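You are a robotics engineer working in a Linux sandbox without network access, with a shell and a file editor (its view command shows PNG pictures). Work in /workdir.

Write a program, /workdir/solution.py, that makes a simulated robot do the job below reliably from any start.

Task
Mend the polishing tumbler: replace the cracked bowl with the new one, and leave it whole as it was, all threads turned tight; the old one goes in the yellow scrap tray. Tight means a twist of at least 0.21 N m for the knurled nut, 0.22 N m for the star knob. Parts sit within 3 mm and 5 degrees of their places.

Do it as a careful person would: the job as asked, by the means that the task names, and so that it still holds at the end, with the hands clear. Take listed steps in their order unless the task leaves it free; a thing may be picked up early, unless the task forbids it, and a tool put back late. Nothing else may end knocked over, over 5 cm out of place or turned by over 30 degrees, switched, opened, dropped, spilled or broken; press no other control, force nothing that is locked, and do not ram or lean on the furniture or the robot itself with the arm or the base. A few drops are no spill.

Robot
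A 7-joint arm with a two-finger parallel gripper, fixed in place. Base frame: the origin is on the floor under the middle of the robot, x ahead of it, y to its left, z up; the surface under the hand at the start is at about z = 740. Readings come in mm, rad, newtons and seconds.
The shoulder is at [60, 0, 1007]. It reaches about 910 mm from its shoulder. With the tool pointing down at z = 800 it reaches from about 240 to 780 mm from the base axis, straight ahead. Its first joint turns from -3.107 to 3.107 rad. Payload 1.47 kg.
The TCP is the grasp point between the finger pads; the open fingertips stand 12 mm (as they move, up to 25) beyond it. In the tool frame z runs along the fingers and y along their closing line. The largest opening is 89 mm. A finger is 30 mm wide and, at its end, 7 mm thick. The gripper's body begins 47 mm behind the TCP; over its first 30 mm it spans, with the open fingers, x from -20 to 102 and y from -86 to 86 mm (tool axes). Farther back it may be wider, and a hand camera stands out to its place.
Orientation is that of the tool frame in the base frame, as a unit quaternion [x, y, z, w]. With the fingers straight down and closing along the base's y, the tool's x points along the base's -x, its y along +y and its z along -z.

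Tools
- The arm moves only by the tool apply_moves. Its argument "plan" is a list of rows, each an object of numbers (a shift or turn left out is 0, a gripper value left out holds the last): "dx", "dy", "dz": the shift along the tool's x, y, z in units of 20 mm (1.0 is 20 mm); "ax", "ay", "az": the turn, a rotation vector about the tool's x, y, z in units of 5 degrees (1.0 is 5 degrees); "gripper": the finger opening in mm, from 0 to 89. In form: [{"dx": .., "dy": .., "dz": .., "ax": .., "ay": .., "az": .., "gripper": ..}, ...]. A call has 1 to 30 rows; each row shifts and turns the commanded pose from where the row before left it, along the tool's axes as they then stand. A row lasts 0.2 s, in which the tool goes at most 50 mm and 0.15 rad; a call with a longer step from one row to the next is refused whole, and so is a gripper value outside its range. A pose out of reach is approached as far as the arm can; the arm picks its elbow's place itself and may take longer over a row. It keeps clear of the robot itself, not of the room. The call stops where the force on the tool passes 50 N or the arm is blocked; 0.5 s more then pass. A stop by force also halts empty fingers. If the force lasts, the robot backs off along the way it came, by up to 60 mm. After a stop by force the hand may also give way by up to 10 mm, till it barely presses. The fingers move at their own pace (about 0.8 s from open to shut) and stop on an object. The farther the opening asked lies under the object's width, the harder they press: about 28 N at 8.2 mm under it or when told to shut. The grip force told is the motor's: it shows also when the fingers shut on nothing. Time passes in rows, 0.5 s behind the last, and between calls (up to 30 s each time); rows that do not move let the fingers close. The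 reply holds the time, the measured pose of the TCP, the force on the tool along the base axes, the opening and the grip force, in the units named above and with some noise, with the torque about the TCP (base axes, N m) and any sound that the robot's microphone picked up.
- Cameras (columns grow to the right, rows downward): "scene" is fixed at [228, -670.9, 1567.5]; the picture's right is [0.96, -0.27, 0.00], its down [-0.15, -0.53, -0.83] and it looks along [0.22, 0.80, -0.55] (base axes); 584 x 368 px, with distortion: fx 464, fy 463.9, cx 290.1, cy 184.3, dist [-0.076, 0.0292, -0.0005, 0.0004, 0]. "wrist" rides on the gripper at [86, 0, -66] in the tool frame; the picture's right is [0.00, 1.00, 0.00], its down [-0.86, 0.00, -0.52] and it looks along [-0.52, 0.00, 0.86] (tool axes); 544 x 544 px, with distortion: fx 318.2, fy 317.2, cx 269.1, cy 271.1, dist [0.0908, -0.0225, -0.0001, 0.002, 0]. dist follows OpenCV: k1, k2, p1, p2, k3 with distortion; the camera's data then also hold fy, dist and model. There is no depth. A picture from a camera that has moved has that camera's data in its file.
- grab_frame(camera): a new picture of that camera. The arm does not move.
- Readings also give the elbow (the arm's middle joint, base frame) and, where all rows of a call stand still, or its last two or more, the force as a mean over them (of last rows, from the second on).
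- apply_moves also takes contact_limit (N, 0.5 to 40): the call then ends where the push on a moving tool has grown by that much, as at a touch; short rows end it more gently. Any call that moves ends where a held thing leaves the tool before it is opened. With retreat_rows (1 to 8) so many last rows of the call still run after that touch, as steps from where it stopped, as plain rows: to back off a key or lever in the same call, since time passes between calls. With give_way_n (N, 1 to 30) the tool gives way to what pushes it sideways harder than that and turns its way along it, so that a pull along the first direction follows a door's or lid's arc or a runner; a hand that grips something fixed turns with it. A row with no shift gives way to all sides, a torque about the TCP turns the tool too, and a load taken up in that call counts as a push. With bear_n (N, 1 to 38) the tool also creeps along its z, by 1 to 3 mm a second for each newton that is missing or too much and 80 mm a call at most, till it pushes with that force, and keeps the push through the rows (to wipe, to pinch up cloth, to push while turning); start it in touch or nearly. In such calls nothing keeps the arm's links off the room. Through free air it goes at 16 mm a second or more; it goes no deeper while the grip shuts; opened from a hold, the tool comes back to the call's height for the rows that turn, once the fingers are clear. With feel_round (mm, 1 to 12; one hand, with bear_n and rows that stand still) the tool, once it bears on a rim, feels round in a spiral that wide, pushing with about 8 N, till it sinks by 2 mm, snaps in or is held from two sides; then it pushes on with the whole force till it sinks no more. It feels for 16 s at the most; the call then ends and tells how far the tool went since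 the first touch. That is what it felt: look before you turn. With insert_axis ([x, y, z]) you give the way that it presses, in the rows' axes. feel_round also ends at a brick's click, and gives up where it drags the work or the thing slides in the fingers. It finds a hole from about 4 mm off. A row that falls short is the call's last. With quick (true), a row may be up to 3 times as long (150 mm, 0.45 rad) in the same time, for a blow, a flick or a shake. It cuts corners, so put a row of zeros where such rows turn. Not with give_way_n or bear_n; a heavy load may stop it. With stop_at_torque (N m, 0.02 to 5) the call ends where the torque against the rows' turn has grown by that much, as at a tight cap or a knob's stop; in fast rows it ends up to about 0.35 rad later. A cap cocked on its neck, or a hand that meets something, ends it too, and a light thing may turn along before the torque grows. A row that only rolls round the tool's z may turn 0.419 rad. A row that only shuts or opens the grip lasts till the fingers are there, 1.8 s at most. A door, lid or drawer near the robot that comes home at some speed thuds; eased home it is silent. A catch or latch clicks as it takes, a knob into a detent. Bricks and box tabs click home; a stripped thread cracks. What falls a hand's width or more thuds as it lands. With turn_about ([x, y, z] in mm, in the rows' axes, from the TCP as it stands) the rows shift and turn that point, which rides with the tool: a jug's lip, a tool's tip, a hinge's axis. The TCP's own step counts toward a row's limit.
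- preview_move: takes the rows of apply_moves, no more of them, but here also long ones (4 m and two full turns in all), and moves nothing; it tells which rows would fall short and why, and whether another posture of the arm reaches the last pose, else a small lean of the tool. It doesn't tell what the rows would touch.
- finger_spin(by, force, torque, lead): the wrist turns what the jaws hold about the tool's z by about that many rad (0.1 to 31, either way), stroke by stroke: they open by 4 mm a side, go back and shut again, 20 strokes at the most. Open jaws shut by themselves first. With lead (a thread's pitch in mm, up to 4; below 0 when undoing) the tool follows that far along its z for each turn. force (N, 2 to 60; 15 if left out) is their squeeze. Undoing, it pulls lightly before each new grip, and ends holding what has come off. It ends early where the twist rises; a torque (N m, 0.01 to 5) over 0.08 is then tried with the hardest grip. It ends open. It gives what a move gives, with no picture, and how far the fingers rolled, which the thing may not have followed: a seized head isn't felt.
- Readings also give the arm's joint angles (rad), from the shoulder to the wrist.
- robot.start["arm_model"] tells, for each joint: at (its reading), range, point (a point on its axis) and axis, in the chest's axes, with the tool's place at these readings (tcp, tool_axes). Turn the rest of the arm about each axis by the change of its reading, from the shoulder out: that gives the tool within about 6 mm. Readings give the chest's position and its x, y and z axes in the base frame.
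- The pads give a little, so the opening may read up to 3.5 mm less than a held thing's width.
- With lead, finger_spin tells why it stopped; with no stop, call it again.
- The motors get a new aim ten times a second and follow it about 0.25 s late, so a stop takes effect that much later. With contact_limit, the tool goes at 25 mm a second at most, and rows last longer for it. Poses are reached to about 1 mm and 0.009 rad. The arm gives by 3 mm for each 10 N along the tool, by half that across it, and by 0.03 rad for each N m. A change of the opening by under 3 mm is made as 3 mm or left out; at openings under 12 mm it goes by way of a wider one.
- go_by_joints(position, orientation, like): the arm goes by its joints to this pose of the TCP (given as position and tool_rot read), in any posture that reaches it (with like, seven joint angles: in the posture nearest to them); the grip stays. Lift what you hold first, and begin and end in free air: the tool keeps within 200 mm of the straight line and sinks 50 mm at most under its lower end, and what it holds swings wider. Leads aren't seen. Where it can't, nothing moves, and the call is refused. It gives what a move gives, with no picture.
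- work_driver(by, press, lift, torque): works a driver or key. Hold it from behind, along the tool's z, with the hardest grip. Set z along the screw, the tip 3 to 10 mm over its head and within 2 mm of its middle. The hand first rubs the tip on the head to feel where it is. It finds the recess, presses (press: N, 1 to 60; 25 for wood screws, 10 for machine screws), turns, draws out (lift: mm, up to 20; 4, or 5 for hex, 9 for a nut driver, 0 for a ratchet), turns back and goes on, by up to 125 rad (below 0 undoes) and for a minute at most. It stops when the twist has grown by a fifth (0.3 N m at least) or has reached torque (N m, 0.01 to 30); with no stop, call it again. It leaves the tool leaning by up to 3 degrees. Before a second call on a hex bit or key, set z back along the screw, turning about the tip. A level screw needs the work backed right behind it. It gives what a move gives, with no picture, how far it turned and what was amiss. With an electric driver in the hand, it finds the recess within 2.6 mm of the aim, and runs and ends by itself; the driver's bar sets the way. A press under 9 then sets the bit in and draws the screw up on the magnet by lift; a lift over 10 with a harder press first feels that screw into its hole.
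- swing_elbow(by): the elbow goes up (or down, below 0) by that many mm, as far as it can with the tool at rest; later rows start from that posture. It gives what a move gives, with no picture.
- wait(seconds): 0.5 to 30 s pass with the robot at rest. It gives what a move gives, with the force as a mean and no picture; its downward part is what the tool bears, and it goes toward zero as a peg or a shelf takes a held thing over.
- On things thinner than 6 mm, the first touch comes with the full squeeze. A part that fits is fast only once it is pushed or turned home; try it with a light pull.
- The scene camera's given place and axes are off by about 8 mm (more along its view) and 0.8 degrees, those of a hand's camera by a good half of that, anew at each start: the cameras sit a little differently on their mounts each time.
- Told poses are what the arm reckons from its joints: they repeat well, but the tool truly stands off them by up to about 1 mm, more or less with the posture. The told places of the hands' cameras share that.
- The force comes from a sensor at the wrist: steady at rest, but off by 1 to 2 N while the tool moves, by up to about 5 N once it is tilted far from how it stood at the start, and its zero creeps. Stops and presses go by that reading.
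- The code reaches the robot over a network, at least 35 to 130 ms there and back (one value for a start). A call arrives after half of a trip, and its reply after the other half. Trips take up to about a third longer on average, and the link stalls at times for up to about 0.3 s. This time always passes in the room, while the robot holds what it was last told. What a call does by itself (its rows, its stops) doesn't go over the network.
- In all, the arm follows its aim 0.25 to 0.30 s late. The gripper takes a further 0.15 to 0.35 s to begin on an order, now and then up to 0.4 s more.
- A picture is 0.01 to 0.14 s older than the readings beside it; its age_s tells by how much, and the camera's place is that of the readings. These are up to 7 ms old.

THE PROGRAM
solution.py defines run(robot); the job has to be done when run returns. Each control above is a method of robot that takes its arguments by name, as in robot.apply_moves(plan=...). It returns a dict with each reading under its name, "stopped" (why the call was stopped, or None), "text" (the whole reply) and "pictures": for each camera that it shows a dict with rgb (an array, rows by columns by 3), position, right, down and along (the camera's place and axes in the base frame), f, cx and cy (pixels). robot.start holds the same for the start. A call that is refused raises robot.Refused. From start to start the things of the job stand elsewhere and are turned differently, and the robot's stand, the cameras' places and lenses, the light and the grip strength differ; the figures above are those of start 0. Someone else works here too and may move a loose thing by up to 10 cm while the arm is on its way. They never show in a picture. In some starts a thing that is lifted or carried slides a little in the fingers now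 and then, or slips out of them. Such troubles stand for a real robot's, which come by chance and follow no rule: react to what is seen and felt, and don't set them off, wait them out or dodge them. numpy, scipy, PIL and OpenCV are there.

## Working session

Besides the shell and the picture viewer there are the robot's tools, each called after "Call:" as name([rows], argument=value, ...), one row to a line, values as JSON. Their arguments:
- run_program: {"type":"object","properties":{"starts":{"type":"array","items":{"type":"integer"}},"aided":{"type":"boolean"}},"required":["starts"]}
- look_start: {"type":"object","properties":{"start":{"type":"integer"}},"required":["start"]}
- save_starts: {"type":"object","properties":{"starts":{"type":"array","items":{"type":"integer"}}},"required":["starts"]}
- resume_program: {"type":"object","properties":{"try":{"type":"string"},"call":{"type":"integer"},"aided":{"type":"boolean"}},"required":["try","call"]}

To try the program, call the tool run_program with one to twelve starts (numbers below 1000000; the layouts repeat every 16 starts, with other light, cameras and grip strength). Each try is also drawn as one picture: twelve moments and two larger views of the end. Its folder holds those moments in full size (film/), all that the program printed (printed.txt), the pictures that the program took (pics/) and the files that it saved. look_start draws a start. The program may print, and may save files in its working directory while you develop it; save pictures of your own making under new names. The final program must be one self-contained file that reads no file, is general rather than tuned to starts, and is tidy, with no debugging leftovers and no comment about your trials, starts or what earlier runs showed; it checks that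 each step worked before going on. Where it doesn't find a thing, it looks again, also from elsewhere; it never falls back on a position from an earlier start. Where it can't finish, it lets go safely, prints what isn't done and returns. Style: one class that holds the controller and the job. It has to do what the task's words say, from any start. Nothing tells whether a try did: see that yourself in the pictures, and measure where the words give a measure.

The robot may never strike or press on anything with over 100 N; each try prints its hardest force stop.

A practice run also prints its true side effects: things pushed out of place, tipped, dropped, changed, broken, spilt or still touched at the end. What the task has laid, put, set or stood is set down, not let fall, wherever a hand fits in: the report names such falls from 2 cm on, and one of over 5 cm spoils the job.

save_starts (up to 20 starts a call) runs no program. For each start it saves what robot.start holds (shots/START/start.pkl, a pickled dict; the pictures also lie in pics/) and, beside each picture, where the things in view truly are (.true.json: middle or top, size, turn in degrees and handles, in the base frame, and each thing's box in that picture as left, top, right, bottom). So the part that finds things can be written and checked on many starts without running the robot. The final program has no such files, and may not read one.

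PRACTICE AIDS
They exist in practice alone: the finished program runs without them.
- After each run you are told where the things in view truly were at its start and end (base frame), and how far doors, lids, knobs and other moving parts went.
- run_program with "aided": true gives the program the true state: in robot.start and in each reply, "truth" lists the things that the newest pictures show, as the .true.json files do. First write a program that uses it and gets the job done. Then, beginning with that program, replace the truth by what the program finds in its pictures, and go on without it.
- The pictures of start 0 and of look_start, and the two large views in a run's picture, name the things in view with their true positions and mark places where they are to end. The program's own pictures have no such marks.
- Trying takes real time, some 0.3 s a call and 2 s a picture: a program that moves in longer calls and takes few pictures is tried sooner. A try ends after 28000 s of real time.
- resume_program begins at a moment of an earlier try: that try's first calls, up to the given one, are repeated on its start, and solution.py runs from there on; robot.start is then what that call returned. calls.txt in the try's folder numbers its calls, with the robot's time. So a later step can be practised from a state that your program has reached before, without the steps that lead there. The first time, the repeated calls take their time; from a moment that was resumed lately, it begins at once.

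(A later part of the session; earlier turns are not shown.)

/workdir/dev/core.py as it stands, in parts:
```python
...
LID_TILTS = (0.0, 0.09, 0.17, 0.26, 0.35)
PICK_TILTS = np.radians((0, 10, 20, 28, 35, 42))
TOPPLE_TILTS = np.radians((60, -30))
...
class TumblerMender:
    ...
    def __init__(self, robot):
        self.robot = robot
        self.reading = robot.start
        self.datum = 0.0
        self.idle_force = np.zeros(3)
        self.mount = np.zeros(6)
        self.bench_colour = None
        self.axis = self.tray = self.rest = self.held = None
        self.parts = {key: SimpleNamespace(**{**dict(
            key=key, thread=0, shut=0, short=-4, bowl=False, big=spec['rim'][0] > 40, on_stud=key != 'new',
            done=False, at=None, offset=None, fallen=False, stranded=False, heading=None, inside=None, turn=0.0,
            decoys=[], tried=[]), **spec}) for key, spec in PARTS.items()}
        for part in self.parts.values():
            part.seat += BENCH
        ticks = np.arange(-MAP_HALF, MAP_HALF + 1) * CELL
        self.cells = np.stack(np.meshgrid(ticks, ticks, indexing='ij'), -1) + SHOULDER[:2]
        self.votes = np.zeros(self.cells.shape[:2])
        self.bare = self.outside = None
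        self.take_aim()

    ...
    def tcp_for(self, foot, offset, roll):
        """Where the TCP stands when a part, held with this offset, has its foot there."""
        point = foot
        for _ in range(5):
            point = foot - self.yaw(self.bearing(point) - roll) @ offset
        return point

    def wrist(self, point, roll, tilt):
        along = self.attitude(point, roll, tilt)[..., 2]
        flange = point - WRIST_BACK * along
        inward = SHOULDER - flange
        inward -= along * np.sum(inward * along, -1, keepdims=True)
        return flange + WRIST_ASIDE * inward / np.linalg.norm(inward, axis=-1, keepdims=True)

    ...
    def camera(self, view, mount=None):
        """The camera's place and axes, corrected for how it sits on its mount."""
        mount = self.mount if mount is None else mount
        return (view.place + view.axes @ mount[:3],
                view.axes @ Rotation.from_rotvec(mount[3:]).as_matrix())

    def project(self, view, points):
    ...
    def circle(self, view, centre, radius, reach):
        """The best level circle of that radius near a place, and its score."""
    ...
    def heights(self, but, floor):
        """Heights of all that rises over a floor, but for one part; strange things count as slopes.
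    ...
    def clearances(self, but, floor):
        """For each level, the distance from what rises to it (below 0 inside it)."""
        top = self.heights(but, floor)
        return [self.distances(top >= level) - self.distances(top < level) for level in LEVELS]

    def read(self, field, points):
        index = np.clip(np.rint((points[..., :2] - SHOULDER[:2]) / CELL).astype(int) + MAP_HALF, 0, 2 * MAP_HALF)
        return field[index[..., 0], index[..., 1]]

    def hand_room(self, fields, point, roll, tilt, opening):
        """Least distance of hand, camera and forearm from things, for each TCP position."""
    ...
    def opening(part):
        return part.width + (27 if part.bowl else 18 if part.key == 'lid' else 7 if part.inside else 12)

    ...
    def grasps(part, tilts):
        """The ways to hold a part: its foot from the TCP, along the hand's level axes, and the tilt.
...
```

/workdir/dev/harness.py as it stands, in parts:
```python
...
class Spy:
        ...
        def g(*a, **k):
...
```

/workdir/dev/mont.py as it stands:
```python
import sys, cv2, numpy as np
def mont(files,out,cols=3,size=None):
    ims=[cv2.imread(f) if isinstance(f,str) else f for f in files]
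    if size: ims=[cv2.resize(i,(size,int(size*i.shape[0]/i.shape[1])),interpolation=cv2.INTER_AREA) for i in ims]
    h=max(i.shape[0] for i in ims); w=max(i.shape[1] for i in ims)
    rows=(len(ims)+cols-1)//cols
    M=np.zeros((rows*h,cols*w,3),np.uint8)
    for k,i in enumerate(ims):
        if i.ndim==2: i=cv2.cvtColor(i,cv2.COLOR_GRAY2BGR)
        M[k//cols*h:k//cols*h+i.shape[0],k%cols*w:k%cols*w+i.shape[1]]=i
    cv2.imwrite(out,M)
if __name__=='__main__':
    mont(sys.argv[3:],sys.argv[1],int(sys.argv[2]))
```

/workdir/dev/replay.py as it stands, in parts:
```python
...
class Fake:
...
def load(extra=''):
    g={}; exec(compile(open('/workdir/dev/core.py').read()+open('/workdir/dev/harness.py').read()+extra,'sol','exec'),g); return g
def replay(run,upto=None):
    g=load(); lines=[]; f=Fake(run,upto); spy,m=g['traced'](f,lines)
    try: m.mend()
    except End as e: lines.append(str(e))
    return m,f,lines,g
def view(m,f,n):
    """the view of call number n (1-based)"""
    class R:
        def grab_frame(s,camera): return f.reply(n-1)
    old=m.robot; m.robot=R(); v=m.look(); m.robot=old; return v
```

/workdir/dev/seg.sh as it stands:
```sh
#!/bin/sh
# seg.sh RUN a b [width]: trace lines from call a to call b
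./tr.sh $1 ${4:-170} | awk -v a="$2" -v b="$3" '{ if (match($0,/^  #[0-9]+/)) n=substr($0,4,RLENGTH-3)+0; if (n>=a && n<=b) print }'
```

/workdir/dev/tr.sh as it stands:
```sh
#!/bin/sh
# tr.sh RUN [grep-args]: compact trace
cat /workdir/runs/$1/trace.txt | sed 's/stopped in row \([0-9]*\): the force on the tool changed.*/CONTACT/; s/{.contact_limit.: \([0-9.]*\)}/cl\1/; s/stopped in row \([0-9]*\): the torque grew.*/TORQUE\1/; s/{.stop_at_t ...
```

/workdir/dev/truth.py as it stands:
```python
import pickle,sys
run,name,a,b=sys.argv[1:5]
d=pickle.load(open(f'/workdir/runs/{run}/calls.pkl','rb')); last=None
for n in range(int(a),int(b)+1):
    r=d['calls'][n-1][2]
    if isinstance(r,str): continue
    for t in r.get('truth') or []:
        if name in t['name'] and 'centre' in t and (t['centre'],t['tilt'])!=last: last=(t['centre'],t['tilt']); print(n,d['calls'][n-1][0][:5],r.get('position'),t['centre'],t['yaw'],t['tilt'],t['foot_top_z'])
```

```bash
cd /workdir/dev; ./tr.sh 045_start86 150 | grep -n -B9 -A14 'nut slipped' | head -60; ./tr.sh 045_start86 190 | grep -E 'CONTACT' | tail -6; cat pic.py
```

```text
352-  #214 apply13  t461.1 p[630.4,305.8,847.8] F[0.1,-0.2,1.1] Tz0.03 g38.4 j7 -1.206  
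353-  #215 pic
354- spot (view,nut,[630.0,306.0,740.0],30) -> {foot=[629.17,306.75,740.0] score=0.89} 
355-  #216 apply1  t462.1 p[629.3,306.7,845.1] F[-0.1,-0.2,0.1] Tz0.03 g38.4 j7 -1.204  
356-  #217 go_by0  t463.0 p[629.4,306.7,845.3] F[-0.2,0.0,0.2] Tz0.04 g38.4 j7 -1.204  
357-  #218 apply2 cl4.0 t466.7 p[629.3,306.7,767.7] F[-0.2,-0.1,0.2] Tz0.04 g38.4 j7 -1.183  
358-  #219 apply1  t468.1 p[629.3,306.7,767.7] F[0.3,0.0,0.2] Tz0.04 g27.1 j7 -1.183  
359-  #220 apply1  t469.1 p[629.3,307.0,782.1] F[0.1,-0.4,-0.3] Tz0.04 g27.1 j7 -1.187  
360-  #221 apply20  t470.9 p[619.1,311.8,919.7] F[-0.2,-0.1,0.4] Tz0.04 g0.0 j7 -1.278 stopped in row 5: the held thing left the tool; the commande heard:
361:!! put_on: LookupError('the knurled nut slipped from the fingers')
362- unwind () -> None 
363-  #222 apply1  t472.3 p[618.9,311.4,919.6] F[0.1,0.0,0.4] Tz0.03 g38.9 j7 -1.278  
364-  #223 apply13  t475.7 p[439.2,329.7,1017.4] F[-0.3,-0.2,0.0] Tz0.04 g38.9 j7 -0.037  
365-  #224 apply1  t477.3 p[439.4,329.8,1017.3] F[-0.4,-0.2,0.5] Tz0.05 g88.8 j7 -0.038  
366-  #225 pic
367- spot (view,new,[486.58,371.37,825.0],120) -> {foot=[486.48,370.08,825.0] score=0.83} 
368- spot (view,nut,[486.58,371.37,884.0],5) -> None 
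369-  #226 apply1  t478.3 p[439.5,329.8,1017.3] F[-0.2,-0.3,0.0] Tz0.05 g88.8 j7 -0.038  
370-  #227 apply1  t479.1 p[439.4,329.8,1017.3] F[-0.3,-0.4,0.1] Tz0.05 g88.8 j7 -0.038  
371-  #228 pic
372- spot (view,nut,[486.58,371.37,830.0],65) -> None 
373- patch (view,nut,[486.58,371.37,830.0],65) -> None 
374-  #229 apply4  t480.7 p[564.3,281.5,1017.2] F[0.0,0.0,0.1] Tz0.05 g88.8 j7 0.017  
375-  #230 apply1  t481.5 p[564.6,280.4,1016.9] F[0.1,-0.2,0.0] Tz0.06 g88.8 j7 0.017  
  #336 apply2 cl4.0 t665.9 p[510.8,272.0,790.9] F[-0.3,-0.7,1.1] Tz0.03 g38.9 j7 -1.997 CONTACT
  #365 apply2 cl4.0 t705.5 p[504.1,270.2,792.9] F[-0.7,-0.6,0.9] Tz0.01 g38.9 j7 -1.663 CONTACT
  #383 apply2 cl4.0 t736.1 p[506.0,273.4,789.5] F[-0.2,0.1,1.0] Tz0.03 g39.1 j7 2.014 CONTACT
  #401 apply2 cl4.0 t765.6 p[510.5,271.8,791.0] F[-0.7,-0.9,0.9] Tz0.01 g39.1 j7 -1.946 CONTACT
  #430 apply2 cl4.0 t807.3 p[504.0,269.9,793.0] F[-0.9,-0.3,1.2] Tz0.01 g38.9 j7 -1.602 CONTACT
  #448 apply2 cl4.0 t837.8 p[506.1,274.0,789.5] F[-0.6,0.3,0.8] Tz0.03 g38.9 j7 2.066 CONTACT
"""pic.py OUT COLS SCALE run:call[:x0,y0,x1,y1] ..."""
import sys; sys.path.insert(0,'/workdir/dev')
from replay import *
from mont import mont
ims=[]
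for a in sys.argv[4:]:
    p=a.split(':'); f=Fake(p[0]); im=cv2.imread(f.file[int(p[1])-1])
    if len(p)>2: x0,y0,x1,y1=map(int,p[2].split(',')); im=im[y0:y1,x0:x1]
    s=float(sys.argv[3]); ims.append(cv2.resize(im,None,fx=s,fy=s,interpolation=cv2.INTER_CUBIC if s>1 else cv2.INTER_AREA))
mont(ims,sys.argv[1],int(sys.argv[2]))
```

```bash
cd /workdir/dev; ./tr.sh 045_start86 150 | grep -E '^  #[0-9]+ pic' | tr -d '\n' | cut -c1-2000 | sed 's/ pic//g' | tail -c 420; echo; ./seg.sh 045_start86 322 337 170
```

```text
#53  #61  #69  #77  #85  #104  #112  #120  #128  #138  #146  #154  #162  #165  #172  #180  #183  #190  #196  #199  #206  #212  #215  #225  #228  #231  #234  #238  #246  #254  #262  #270  #278  #287  #290  #293  #297  #305  #308  #311  #315  #323  #326  #329  #333  #341  #344  #347  #352  #355  #358  #362  #370  #373  #376  #380  #388  #391  #394  #398  #406  #409  #412  #417  #420  #423  #427  #435  #438  #441  #445

  #322 apply1  t643.8 p[439.5,329.3,1017.5] F[-0.3,0.1,-0.1] Tz0.02 g88.8 j7 -0.035  
  #323 pic
 spot (view,nut,[486.72,371.17,884.0],5) -> None 
  #324 apply3  t645.2 p[451.2,248.7,1016.6] F[0.0,0.1,-0.1] Tz0.04 g88.8 j7 -0.045  
  #325 apply1  t646.0 p[451.3,248.9,1016.6] F[-0.2,0.3,0.2] Tz0.03 g88.8 j7 -0.045  
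  #326 pic
 spot (view,nut,[504.25,283.51,740.0],150) -> {foot=[504.11,284.39,740.0] score=0.97} 
 patch (view,nut,[504.25,283.51,740.0],150) -> {foot=[504.15,284.98,740.0] score=0.83 heading=None} 
  #327 apply1  t647.1 p[451.3,249.0,1016.6] F[-0.2,0.3,-0.1] Tz0.03 g88.8 j7 -0.044  
  #328 apply1  t648.0 p[451.3,249.0,1016.6] F[-0.2,0.0,-0.3] Tz0.04 g88.8 j7 -0.044  
  #329 pic
 spot (view,nut,[504.11,284.39,740.0],25) -> {foot=[504.13,284.38,740.0] score=0.97} 
 patch (view,nut,[504.11,284.39,740.0],25) -> {foot=[504.17,285.01,740.0] score=0.82 heading=None} 
 search (nut) -> None 
  #330 apply1  t650.6 p[451.0,249.4,1016.6] F[-0.2,0.2,0.0] Tz0.03 g38.9 j7 -0.044  
 choose (nut,[504.17,285.01,740.0],(([0.0,0.0,-26.5],0.00),([4.17,0.0,-2 -> None 
 choose (nut,[504.17,285.01,740.0],(([0.0,0.0,-26.5],0.00),([4.17,0.0,-2 -> {score=-41.21 foot=[504.17,285.01,740.0] point=[511.03,271.56,770.18] room=-9.00 roll=-1.50 ti
  #331 apply13  t654.2 p[511.3,271.1,997.2] F[-0.3,0.0,0.5] Tz0.02 g38.9 j7 -1.773  
  #332 apply4 cl4.0 t660.7 p[510.7,270.9,851.1] F[-0.5,-0.1,0.4] Tz0.01 g38.9 j7 -1.927  
  #333 pic
 spot (view,nut,[504.17,285.01,740.0],30) -> {foot=[503.45,285.4,740.0] score=0.88} 
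  #334 apply1  t661.7 p[510.8,271.2,849.1] F[-0.3,0.1,0.6] Tz0.03 g38.9 j7 -1.929  
  #335 go_by0  t662.5 p[510.5,272.4,849.3] F[-0.2,-0.2,0.6] Tz0.02 g38.9 j7 -1.932  
  #336 apply2 cl4.0 t665.9 p[510.8,272.0,790.9] F[-0.3,-0.7,1.1] Tz0.03 g38.9 j7 -1.997 CONTACT
  #337 apply1 cl8.0 t667.7 p[510.2,272.2,821.0] F[-0.2,-0.3,0.2] Tz0.01 g38.9 j7 -1.96  
 feel (820.14,8.00) -> False err [-0.6,0.2,0.1]
!! pick_up: LookupError('the hand was stopped on its way to the knurled nut')
 unwind () -> None 
```

```bash
cd /workdir/dev; python3 pic.py /tmp/a.png 2 0.9 045_start86:329 045_start86:333; ls ../runs/045_start86 ../runs/045_start86/film; cat ../start0/pics/000_scene.json | head -c 300
```

```text
../runs/045_start86:
calls.pkl
calls.txt
film
film.png
pics
printed.txt
solution.py
trace.txt

../runs/045_start86/film:
00_0s.png
01_29s.png
02_77s.png
03_107s.png
04_151s.png
05_192s.png
06_279s.png
07_348s.png
08_486s.png
09_601s.png
10_791s.png
11_851s.png
{"position": [228.0, -670.9, 1567.5], "right": [0.964, -0.2659, 0.0], "down": [-0.1467, -0.5317, -0.8342], "along": [0.2218, 0.8041, -0.5515], "f": 464.0, "cx": 290.1, "cy": 184.3, "fy": 463.9, "dist": [-0.076, 0.0292, -0.0005, 0.0004, 0], "model": "radial", "age_s": 0.03}
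```

View /tmp/a.png

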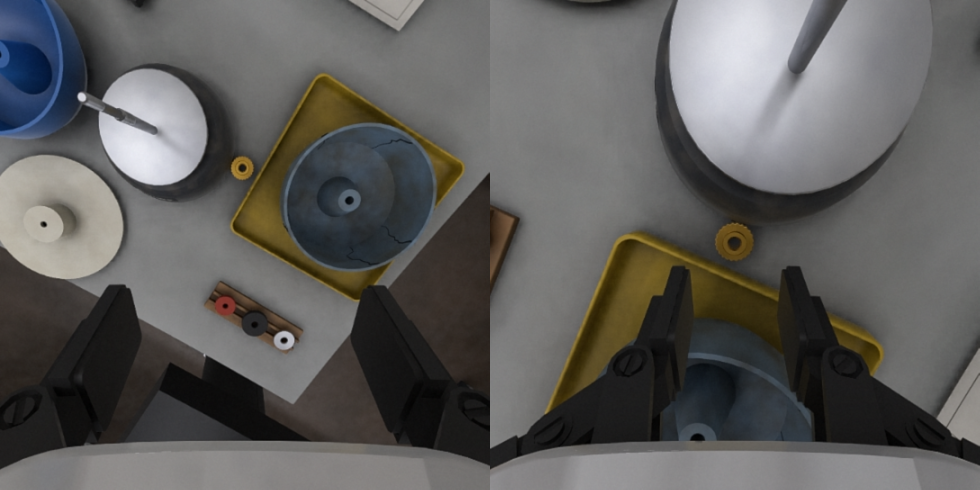

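```bash
cd /workdir/dev; cat > /tmp/d86.py <<'EOF'
import sys,io,contextlib; sys.path.insert(0,'/workdir/dev')
from replay import *
with contextlib.redirect_stdout(io.StringIO()): m,f,lines,g=replay('045_start86',330)
print(lines[-1])
nut=m.parts['nut']
pickle.dump(({k:getattr(m,k) for k in ('mount','datum','axis','bench_colour','tray','rest','bare','outside','votes','parts')}),open('/tmp/s86.pkl','wb'))
print(nut.at,m.axis,m.tray,m.parts['old'].at,m.parts['new'].at, m.parts['lid'].at)
top=m.heights(nut,740.)
i,j=np.rint((nut.at[:2]-[60,0])/3).astype(int)+330
print((top[i-14:i+15:2,j-16:j+17]-740).astype(int)//10)
fields=m.clearances(nut,740.)
for roll in (-1.35,-1.2,-1.05,1.8,1.95,2.1):
    print(roll,[round(float(m.hand_room(fields,m.tcp_for(nut.at[None],o,roll),roll,t,m.opening(nut))[0]),1) for o,t in m.grasps(nut,g['PICK_TILTS'])])
EOF
python3 - <<'EOF'
import numpy as np; np.set_printoptions(linewidth=200)
exec(open('/tmp/d86.py').read())
EOF
```

```text
at 330: apply_moves
[504.16963784 285.01395728 740.        ] [486.7205773  371.17025183] namespace(centre=array([536.96435547, 165.38745022]), along=array([ 0.03843283, -0.99926119]), size=(200, 200), error=np.float64(1.3702275640477524)) [537.58692666 165.32861018 744.        ] [462. 540. 740.] [324. 444. 740.]
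[[ 3  3  3  3  3  3  3  3  3  0  0  0  0  0  0  0  0  0  0  0  0  3  3  7  7  7  7  7  7  7 11 11 11]
 [ 3  3  3  3  3  3  3  3  3  0  0  0  0  0  0  0  0  0  0  0  0  3  3  7  7  7  7  7  7 11 11 11 11]
 [ 3  3  3  3  3  3  3  3  3  0  0  0  0  0  0  0  0  0  0  0  3  3  7  7  7  7  7  7 11 11 11 11 11]
 [ 3  3  3  3  3  3  3  3  3  0  0  0  0  0  0  0  0  0  0  0  3  3  7  7  7  7  7  7 11 11 11 11 11]
 [ 3  3  3  3  3  3  3  3  3  0  0  0  0  0  0  0  0  0  0  0  3  3  7  7  7  7  7  7 11 11 11 11 11]
 [ 3  3  3  3  3  3  3  3  3  0  0  0  0  0  0  0  0  0  0  0  3  3  7  7  7  7  7  7 11 11 11 11 11]
 [ 3  3  3  3  3  3  3  3  3  0  0  0  0  0  0  0  0  0  0  0  3  3  7  7  7  7  7  7 11 11 11 11 11]
 [ 3  3  3  3  3  3  3  3  3  3  0  0  0  0  0  0  0  0  0  0  0  3  3  7  7  7  7  7  7 11 11 11 11]
 [ 3  3  3  3  3  3  3  3  3  3  0  0  0  0  0  0  0  0  0  0  0  3  3  7  7  7  7  7  7  7 11 11 11]
 [ 7  3  3  3  3  3  3  3  3  3  0  0  0  0  0  0  0  0  0  0  0  0  3  3  7  7  7  7  7  7  7 11 11]
 [ 7  7  3  3  3  3  3  3  3  3  0  0  0  0  0  0  0  0  0  0  0  0  0  3  3  7  7  7  7  7  7  7 11]
 [ 7  7  3  3  3  3  3  3  3  3  0  0  0  0  0  0  0  0  0  0  0  0  0  0  3  3  7  7  7  7  7  7  7]
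 [ 7  7  3  3  3  3  3  3  3  3  0  0  0  0  0  0  0  0  0  0  0  0  0  0  0  3  3  3  7  7  7  7  7]
 [ 7  7  3  3  3  3  3  3  3  3  0  0  0  0  0  0  0  0  0  0  0  0  0  0  0  0  0  3  3  3  7  7  7]
 [ 7  7  3  3  3  3  3  3  3  3  0  0  0  0  0  0  0  0  0  0  0  0  0  0  0  0  0  0  0  3  3  3  3]]
-1.35 [-30.0, -21.7, -8.5, -8.5, -16.1, -27.7]
-1.2 [-23.4, -21.7, -4.7, -6.0, -16.1, -27.7]
-1.05 [-29.5, -21.7, -6.0, -9.0, -16.1, -27.7]
1.8 [-13.5, -22.5, -34.2, -44.3, -41.5, -44.0]
1.95 [-13.5, -22.5, -33.1, -35.0, -47.0, -56.7]
2.1 [-13.5, -22.5, -34.2, -44.3, -43.3, -45.8]
```

```bash
cd /workdir/dev; for r in 82 87; do echo "--- $r"; ./tr.sh 045_start$r 175 | grep -B6 -A3 -E 'force on the tool pass|stopped in row [0-9]*: the force|blocked' | cut -c1-175 | head -24; done; echo --- 80; ./tr.sh 045_start80 175 | grep -B16 'was missed' | head -20
```

```text
--- 82
  #251 apply1  t585.1 p[481.9,485.6,911.9] F[-0.3,-0.4,0.0] Tz-0.06 g26.9 j7 0.202  
  #252 apply1  t585.9 p[482.0,485.6,911.9] F[-0.5,-0.2,0.3] Tz-0.04 g26.9 j7 0.129  
  #253 apply1  t586.7 p[482.0,485.6,911.9] F[-0.5,-0.3,0.1] Tz-0.03 g26.9 j7 0.058  
  #254 apply1  t587.5 p[482.0,485.6,911.8] F[-0.4,-0.2,-0.2] Tz0.03 g26.9 j7 0.129  
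  #255 apply1  t588.3 p[481.9,485.6,911.8] F[-0.4,-0.2,0.0] Tz0.04 g26.9 j7 0.202  
  #256 apply1  t589.1 p[481.9,485.7,911.8] F[-0.6,0.0,0.0] Tz0.06 g26.9 j7 0.278  
  #257 apply1  t590.0 p[481.3,484.2,911.2] F[-2.1,-3.1,3.2] Tz0.0 g26.9 j7 0.302 stopped in row 1: the force on the tool passed its limit at  
  #258 apply1  t590.9 p[481.3,484.3,911.2] F[-2.7,-3.8,4.2] Tz0.01 g26.9 j7 0.379  
  #259 apply1  t591.8 p[481.2,484.5,911.2] F[-2.5,-2.4,4.1] Tz0.02 g26.9 j7 0.452  
  #260 apply1  t592.6 p[481.1,484.6,911.1] F[-2.5,-2.0,4.0] Tz0.01 g26.9 j7 0.522  
--- 87
 spot (view,lid,[418.7,421.96,889.0],120) -> {foot=[417.85,421.56,889.0] score=0.93} 
 follow_stud (view) -> None axis [418.56,422.15]
  #84 apply3  t169.9 p[413.7,417.8,989.1] F[0.4,0.4,0.0] Tz0.0 g60.8 j7 -0.002  
  #85 go_by0  t170.8 p[414.8,417.1,988.6] F[0.5,0.7,0.0] Tz-0.01 g60.8 j7 -0.003  
  #86 apply2 cl4.0 t173.6 p[414.6,417.4,930.1] F[0.5,0.5,0.1] Tz0.0 g60.8 j7 -0.009  
 feel (930.05,4.00) -> False err [0.04,-0.05,-0.51]
  #87 apply1  t174.9 p[415.6,419.7,931.6] F[2.2,6.0,0.0] Tz0.01 g41.5 j7 -0.009 stopped in row 1: the force on the tool passed its limit at  
  #88 apply1  t175.7 p[415.8,420.3,931.5] F[2.0,4.8,-0.1] Tz0.01 g41.5 j7 -0.009  
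  #89 apply2 cl5.0 t178.8 p[416.2,417.8,995.2] F[0.5,0.6,-0.8] Tz-0.01 g41.5 j7 -0.003  
 feel (995.05,5.00) -> False err [0.09,-3.49,-0.41]
--- 80
  #159 apply16  t368.1 p[534.7,119.6,1229.6] F[0.0,-0.1,-0.1] Tz0.02 g88.8 j7 -0.014  
  #160 pic
 find_box ((view),{'size': (200,200),'z': 762.0,'tint': (0.17,-0.9,0.37),' -> None 
 spot (view,old,[561.33,125.76,744.0],120) -> {foot=[560.87,127.92,744.0] score=0.96} 
== transfer (new,put_on)
 unwind () -> None 
  #161 apply1  t370.1 p[534.8,119.5,1229.9] F[0.0,-0.1,0.2] Tz0.02 g31.7 j7 -0.014  
 choose (new,[490.92,541.37,740.0],(([0.0,73.0,-76.0],0.00),([0.0,-73.0, -> {score=41.00 foot=[490.92,541.37,740.0] point=[542.92,490.14,816.0] room=22.00 roll=0.00 tilt=0.00 
  #162 apply15  t374.8 p[543.0,490.8,897.8] F[0.0,-0.1,0.2] Tz0.01 g31.7 j7 0.099  
  #163 pic
 spot (view,new,[490.92,541.37,740.0],30) -> {foot=[488.79,541.08,740.0] score=0.52} 
  #164 apply1  t376.4 p[541.1,490.3,893.8] F[0.0,-0.3,0.2] Tz0.01 g31.7 j7 0.103  
  #165 go_by0  t377.2 p[541.0,490.4,893.8] F[0.0,-0.2,0.2] Tz0.01 g31.7 j7 0.103  
  #166 apply2 cl4.0 t380.9 p[540.7,490.1,816.8] F[-0.2,0.1,0.0] Tz0.02 g31.7 j7 0.119  
  #167 apply1  t382.3 p[540.7,490.1,816.8] F[-0.3,-0.2,-0.1] Tz0.02 g0.0 j7 0.113  
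  #168 apply1  t383.7 p[540.7,490.1,816.7] F[-0.2,-0.1,-0.1] Tz0.02 g31.9 j7 0.113  
!! pick_up: LookupError('the new bowl was missed')
```

```bash
cd /workdir/dev; ./seg.sh 045_start80 168 182 120 | grep spot; echo --- 87; ./seg.sh 045_start87 89 93 150; python3 truth.py 045_start87 lid 80 92 2>&1 | head; echo --- 82; ./seg.sh 045_start82 238 250 260 | cut -c1-230; cat x_tight.py
```

```text
 spot (view,new,[509.2,335.87,825.0],5) -> None 
 spot (view,new,[488.79,541.08,740.0],150) -> {foot=[456.54,617.6,740.0] score=0.92} 
 spot (view,new,[456.54,617.6,740.0],25) -> {foot=[456.7,617.64,740.0] score=0.94} 
 spot (view,new,[456.7,617.64,740.0],30) -> {foot=[457.62,619.24,740.0] score=0.54} 
--- 87
  #89 apply2 cl5.0 t178.8 p[416.2,417.8,995.2] F[0.5,0.6,-0.8] Tz-0.01 g41.5 j7 -0.003  
 feel (995.05,5.00) -> False err [0.09,-3.49,-0.41]
 slide (995.05,4) -> True 
 choose (lid,arr,(([6.17,0.0,-41.05],0.26)),arr) -> {score=46.03 foot=[534.0,582.0,740.0] point=[528.09,580.22,781.05] room=24.68 roll=0.60 tilt=0.26 
  #90 apply10  t181.7 p[528.6,576.5,860.2] F[0.6,0.7,-0.2] Tz-0.01 g41.5 j7 0.675  
  #91 pic
 spot (view,new,[372.52,623.72,740.0],130) -> None 
 weigh_up (lid,view) -> None offset [5.85,-0.9,-35.36]
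  #92 apply1  t182.7 p[527.6,576.6,843.3] F[0.4,0.3,-0.8] Tz-0.01 g41.5 j7 0.681  
  #93 apply2 cl4.0 t185.5 p[527.9,576.2,787.8] F[0.7,0.6,-0.6] Tz-0.02 g41.5 j7 0.696  
80 grab_ None [418.0, 422.0, 907.0] -110.0 0 [889.0, 925.0]
87 apply [415.6, 419.7, 931.6] [419.0, 423.0, 911.0] -115.0 2 [889.0, 933.0]
88 apply [415.8, 420.3, 931.5] [419.0, 424.0, 911.0] -115.0 2 [889.0, 933.0]
89 apply [416.2, 417.8, 995.2] [420.0, 421.0, 975.0] -116.0 2 [953.0, 996.0]
90 apply [528.6, 576.5, 860.2] [533.0, 578.0, 840.0] -149.0 2 [818.0, 862.0]
91 grab_ None [533.0, 577.0, 840.0] -149.0 2 [818.0, 862.0]
92 apply [527.6, 576.6, 843.3] [532.0, 578.0, 823.0] -149.0 2 [801.0, 845.0]
--- 82
  #238 apply11 tq0.1 t542.9 p[482.2,485.5,913.9] F[-0.1,-2.6,0.4] Tz0.01 g27.3 j7 2.147  
  #239 apply15  t548.1 p[482.3,485.9,914.2] F[-1.1,2.2,2.0] Tz-0.01 g27.7 j7 -1.988  
  #240 apply11 tq0.1 t551.5 p[482.4,485.7,913.1] F[-1.9,3.5,0.8] Tz0.02 g27.7 j7 2.154  
  #241 apply15  t556.4 p[482.0,485.8,913.4] F[-0.5,-0.5,1.9] Tz-0.01 g27.7 j7 -1.983  
  #242 apply11 tq0.1 t560.4 p[482.4,485.5,912.6] F[0.2,-2.2,1.1] Tz0.01 g27.7 j7 2.15  
  #243 apply15  t565.4 p[482.4,485.8,912.8] F[-0.7,-0.8,1.9] Tz0.0 g27.7 j7 -1.997  
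  #244 apply11 tq0.1 t567.5 p[482.0,485.8,912.1] F[-0.8,0.4,0.7] Tz-0.08 g27.3 j7 0.436 TORQUE8
  #245 finge0 {'by': 1.5,'force': 25.0,'torque': 0.3,'lead': 1.0} t579.6 p[481.8,485.8,911.8] F[-0.5,-0.1,0.0] Tz-0.01 g41.3 j7 0.581 the twist at the wrist rose to the torque asked for fingers rolled: 0.017 | strokes: 2
  #246 apply1  t581.0 p[481.8,485.8,911.8] F[-0.7,-0.4,0.2] Tz-0.01 g26.9 j7 0.581  
  #247 apply1  t581.9 p[481.8,485.8,911.8] F[-1.2,-1.1,1.0] Tz-0.21 g26.9 j7 0.513  
  #248 apply1  t582.7 p[481.9,485.8,911.8] F[-0.9,-1.2,0.7] Tz-0.13 g26.9 j7 0.435  
  #249 apply1  t583.5 p[481.9,485.7,911.8] F[-1.1,-0.1,0.0] Tz-0.1 g26.9 j7 0.358  
  #250 apply1  t584.3 p[481.9,485.7,911.9] F[-0.6,0.2,0.1] Tz-0.09 g26.9 j7 0.283  

def job(m):
    """practice only: reads the twist that undoes nut and knob"""
    screw0=m.screw_tight
    def screw_tight(part):
        screw0(part)
        yaw=lambda: m.robot.truth[part.name]['yaw']
        y0=yaw(); m.grip(0); out=[f"grip {(yaw()-y0+180)%360-180:.0f}/{m.reading['ft_torque'][2]}"]
        for k in range(7):
            m.send(m.rows_roll(-0.08)); out.append(f"{(yaw()-y0+180)%360-180:.0f}/{-m.reading['ft_torque'][2]}")
        out.append('|')
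        for k in range(8):
            m.send(m.rows_roll(0.08)); d=(yaw()-y0+180)%360-180
            if d<12: out.append(f"{d:.0f}/{m.reading['ft_torque'][2]}")
            if d<=0: break
        print(part.key,*out)
        m.reading=m.robot.finger_spin(by=1.5,force=25.0,torque=TIGHT,lead=PITCH); m.take_aim()
    m.screw_tight=screw_tight
    m.mend()
```

```bash
cd /workdir/runs; grep -l . 0[2-4]*/printed.txt | wc -l; grep -h -o 'Stopped: [^.]*' 0[2-4]*/printed.txt | sort | uniq -c; grep -c 'passed its limit' 0[2-4]*/trace.txt | grep -v ':0' | tr '\n' ' '; python3 - <<'EOF'
import pickle
for r,n in (('045_start82',257),('045_start87',87)):
    c=pickle.load(open(f'/workdir/runs/{r}/calls.pkl','rb'))['calls'][n-1]; print(c[2]['stopped'])
EOF
```

```text
87
      1 Stopped: JUMP
      1 Stopped: a move was stopped: the arm fell short
      1 Stopped: enough
      1 Stopped: it found no way there; nothing moved
      1 Stopped: the fibre washer could not be moved
      7 Stopped: the knurled nut could not be moved
      1 Stopped: the knurled nut is out of reach
      4 Stopped: the rubber cushion could not be moved
      3 Stopped: the star knob is out of reach
      3 Stopped: the steel washer could not be moved
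      1 Stopped: the steel washer is out of reach
      1 Stopped: the steel washer is stuck on the stud
      1 Stopped: the tumbler was lost from sight
      1 Stopped: there is no room for the lid
020_start43/trace.txt:1 021_start43/trace.txt:1 025_start54/trace.txt:1 039_start37/trace.txt:2 042_start65/trace.txt:1 045_start82/trace.txt:1 045_start87/trace.txt:1 stopped in row 1: the force on the tool passed its limit at 50 N (the readings are from after the stop); the commanded pose is now the measured one
stopped in row 1: the force on the tool passed its limit at 50 N (the readings are from after the stop); the commanded pose is now the measured one
```

```bash
cd /workdir/dev; python3 - <<'EOF'
import sys; sys.path.insert(0,'/workdir/dev')
import json,glob
p=sorted(glob.glob('/workdir/shots/*/pics/*wrist.true.json'))[:1] or glob.glob('/workdir/start0/pics/*true.json')
print(p)
for q in sorted(glob.glob('/workdir/shots/0/pics/*scene.true.json')):
    d=json.load(open(q))
    for t in (d if isinstance(d,list) else d.get('things',d)): print({k:v for k,v in t.items() if k not in('box','handles')})
EOF
python3 pic.py /tmp/a.png 2 1.6 045_start86:323:120,60,420,360 045_start86:326:60,30,360,330
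```

```text
['/workdir/shots/0/pics/000_wrist.true.json']
{'name': 'tumbler base', 'centre': [509.0, 336.0, 843.0], 'size': [148.0, 148.0, 206.0], 'yaw': -91.0, 'tilt': 0, 'foot_top_z': [740.0, 946.0]}
{'name': 'new bowl', 'centre': [489.0, 541.0, 775.0], 'size': [151.0, 151.0, 70.0], 'yaw': -52.0, 'tilt': 0, 'foot_top_z': [740.0, 810.0]}
{'name': 'tumbler lid', 'centre': [509.0, 336.0, 907.0], 'size': [156.0, 156.0, 36.0], 'yaw': -91.0, 'tilt': 0, 'foot_top_z': [889.0, 925.0]}
{'name': 'red fibre washer', 'centre': [509.0, 336.0, 928.0], 'size': [28.0, 28.0, 6.0], 'yaw': -91.0, 'tilt': 0, 'foot_top_z': [925.0, 931.0]}
{'name': 'star knob', 'centre': [509.0, 336.0, 941.0], 'size': [38.0, 38.0, 20.0], 'yaw': -91.0, 'tilt': 0, 'foot_top_z': [931.0, 951.0]}
{'name': 'cracked bowl', 'centre': [509.0, 336.0, 860.0], 'size': [151.0, 151.0, 70.0], 'yaw': -91.0, 'tilt': 0, 'foot_top_z': [825.0, 895.0]}
{'name': 'yellow scrap tray', 'top': [560.0, 126.0, 744.0], 'size': [190.0, 190.0], 'yaw': 92.0}
{'name': 'ribbed washer rest', 'centre': [388.0, 110.0, 746.0], 'size': [140.0, 44.0, 13.0], 'yaw': -90.0, 'tilt': 0, 'foot_top_z': [740.0, 753.0]}
```

View /workdir/runs/045_start86/film/11_851s.png

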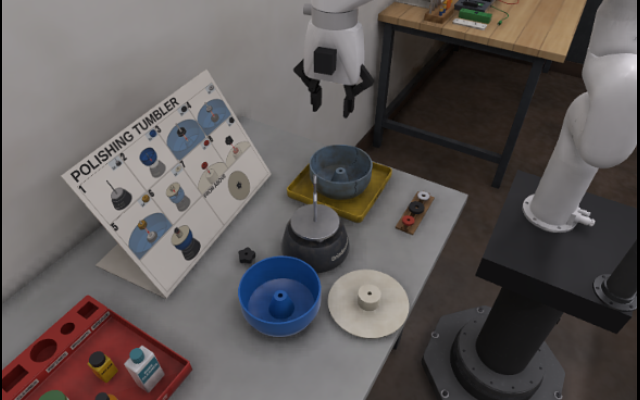

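```bash
cd /workdir/dev; cat > /tmp/prof.py <<'EOF'
import sys; sys.path.insert(0,'/workdir/dev')
from replay import *
from mont import mont
g=load(); f=Fake('045_start86'); m=g['TumblerMender'](f)
for k,v in pickle.load(open('/tmp/s86.pkl','rb')).items(): setattr(m,k,v)
ims=[]
cands=[n+1 for n in f.file if n>130 and n<183 or 280<n<335]
best=[]
for n in cands:
    v=view(m,f,n); pl,ax=m.camera(v); d=np.append(m.axis,790)-pl
    px=m.project(v,np.array([[np.append(m.axis,790)]]))[0,0]
    if 60<px[0]<480 and 40<px[1]<330: best.append((np.degrees(np.arctan2(-d[2],np.hypot(*d[:2]))),n,np.linalg.norm(d),px))
best.sort(key=lambda b:b[0]); print([(round(b[0]),b[1],round(b[2])) for b in best[:8]])
for _,n,dist,px in best[:2]:
    v=view(m,f,n); S=3
    im=cv2.resize(np.clip((v.rgb[...,::-1]/255)**0.6*255,0,255).astype(np.uint8),None,fx=S,fy=S,interpolation=cv2.INTER_CUBIC)
    a=np.linspace(0,2*np.pi,60)
    for r,h,c in ((74,0,(0,0,255)),(74,15,(0,255,255)),(68,35,(0,255,0)),(60,60,(255,0,255)),(50,85,(255,0,0))):
        P=np.stack([m.axis[0]+r*np.cos(a),m.axis[1]+r*np.sin(a),0*a+740+h],-1)[None]
        for q in m.project(v,P)[0]: cv2.circle(im,(int(q[0]*S+1),int(q[1]*S+1)),1,c,-1)
    R=int(110*318/dist*S); x,y=(px*S).astype(int)
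    ims.append(cv2.resize(im[max(y-R,0):y+R,max(x-R,0):x+R],(500,500)))
mont(ims,'/tmp/a.png',2)
EOF
python3 /tmp/prof.py
```

```text
[(68, 180, 303), (69, 162, 584), (71, 172, 339), (72, 333, 169), (73, 297, 168), (73, 146, 294), (74, 329, 336), (74, 326, 336)]
```

View /tmp/a.png

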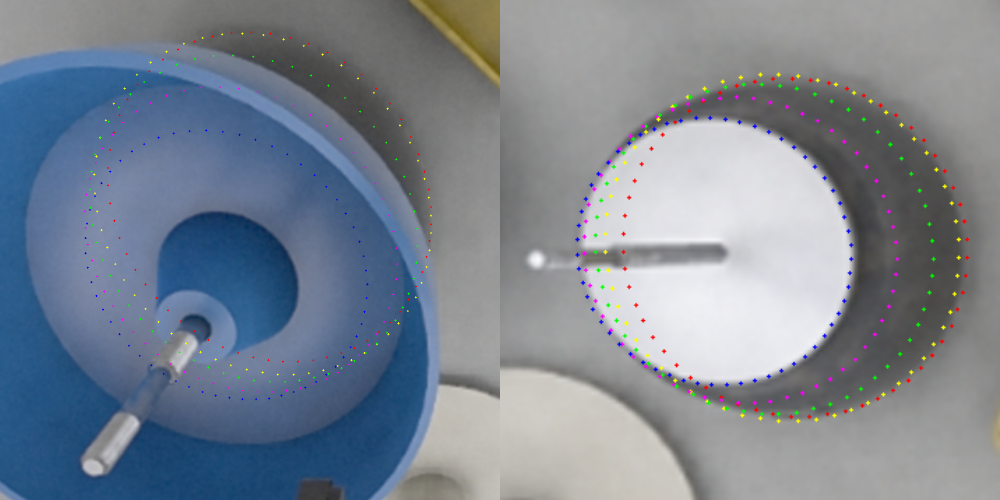

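```bash
cd /workdir/dev; cp core.py core_v7.py; cat /tmp/sub.py; grep -n 'LEVELS\|self.heights\|self.disc(\|self.box(\|least\|\.tried' core.py | cut -c1-150; python3 -c "import cv2; print(cv2.__version__)"
```

```text
s=open('/workdir/dev/core.py').read()
def sub(a,b):
    global s
    assert s.count(a)==1,(s.count(a),a)
    s=s.replace(a,b)
def between(a,b,new):
    global s
    assert s.count(a)==1,(s.count(a),a)
    i=s.index(a); j=s.index(b,i); s=s[:i]+new+s[j:]
def save(): open('/workdir/dev/core.py','w').write(s)
19:from scipy.optimize import least_squares
85:LEVELS = BENCH + np.array([30, 75, 115, 160, 210, 265])
421:        return np.append(least_squares(misfit, foot[:2], loss='cauchy', f_scale=slack / 4).x, foot[2])
435:        if self.bare is not None and centre[2] < LEVELS[0]:
442:            if loose and centre[2] < LEVELS[0]:
537:        known = np.any([self.disc(centre, radius + 10) for centre, radius, _ in standing]
538:                       + [self.box(box, 10) for box in (self.tray, self.rest) if box], 0)
569:        top = np.where(strange, LEVELS[0] + 1.8 * CELL * ndimage.distance_transform_edt(strange), BENCH)
570:        tray = self.box(self.tray) & ~(self.box(self.tray, -9) & (TRAY_FLOOR <= floor < REST_TOP))
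574:        things = [(tray, LEVELS[0])] + [(self.disc(self.axis, radius), level) for radius, level in zip(radii, LEVELS)]
576:            things.append((self.box(self.rest), LEVELS[0]))
581:                things.append((self.disc(part.at, radius), LEVELS[1 if part.bowl else 0]))
591:        top = self.heights(but, floor)
592:        return [self.distances(top >= level) - self.distances(top < level) for level in LEVELS]
613:            above = points[..., 2] - LEVELS[:, None, None]
619:    def choose(self, part, feet, grasps, rolls=np.linspace(-2.1, 2.1, 29), merit=0.0, sweep=(), least=1.0):
621:        feet, best, rise = np.atleast_2d(feet), None, 170 if part.key == 'lid' else 20
630:            score = np.where((reach > 0) & (room > least), merit + np.minimum(room, 20) + 2 * np.minimum(room, 9)
641:            taken = self.heights(part, REST_TOP) > BENCH
647:        taken, inland = self.heights(part, BENCH) > BENCH, self.distances(self.outside)
698:            border = self.box(self.tray, 45) & ~self.box(self.tray, 25)
737:        fit = least_squares(misfit, np.append(np.zeros(6), self.axis), loss='soft_l1', f_scale=0.5)
738:        fit = least_squares(misfit, fit.x, loss='cauchy', f_scale=0.2)
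933:        part.stranded, part.tried, part.decoys = bool(self.mounted()), [], []
968:                                   if box and self.read(self.box(box), foot)])
995:            grasp = abs(roll) < ROLL_LIMIT and self.choose(part, part.at, [(offset, tilt)], [roll], least=-12)
1007:        for rolls, (grasps, least) in product(choices, ((plain, 1), (plain + shifted, -12))):
1009:                     if abs(roll) < ROLL_LIMIT and all(abs(roll - other) > 0.4 for other in part.tried)]
1010:            grasp = self.choose(part, part.at, grasps, rolls, least=least)
1041:            part.tried.append(grasp.roll)
1052:        part.tried.append(grasp.roll)
1054:        part.tried.clear()
1098:            self.bare &= ~self.disc(berth.foot, part.rim[0])
1100:                self.bare &= ~self.box(self.rest)
4.12.0
```

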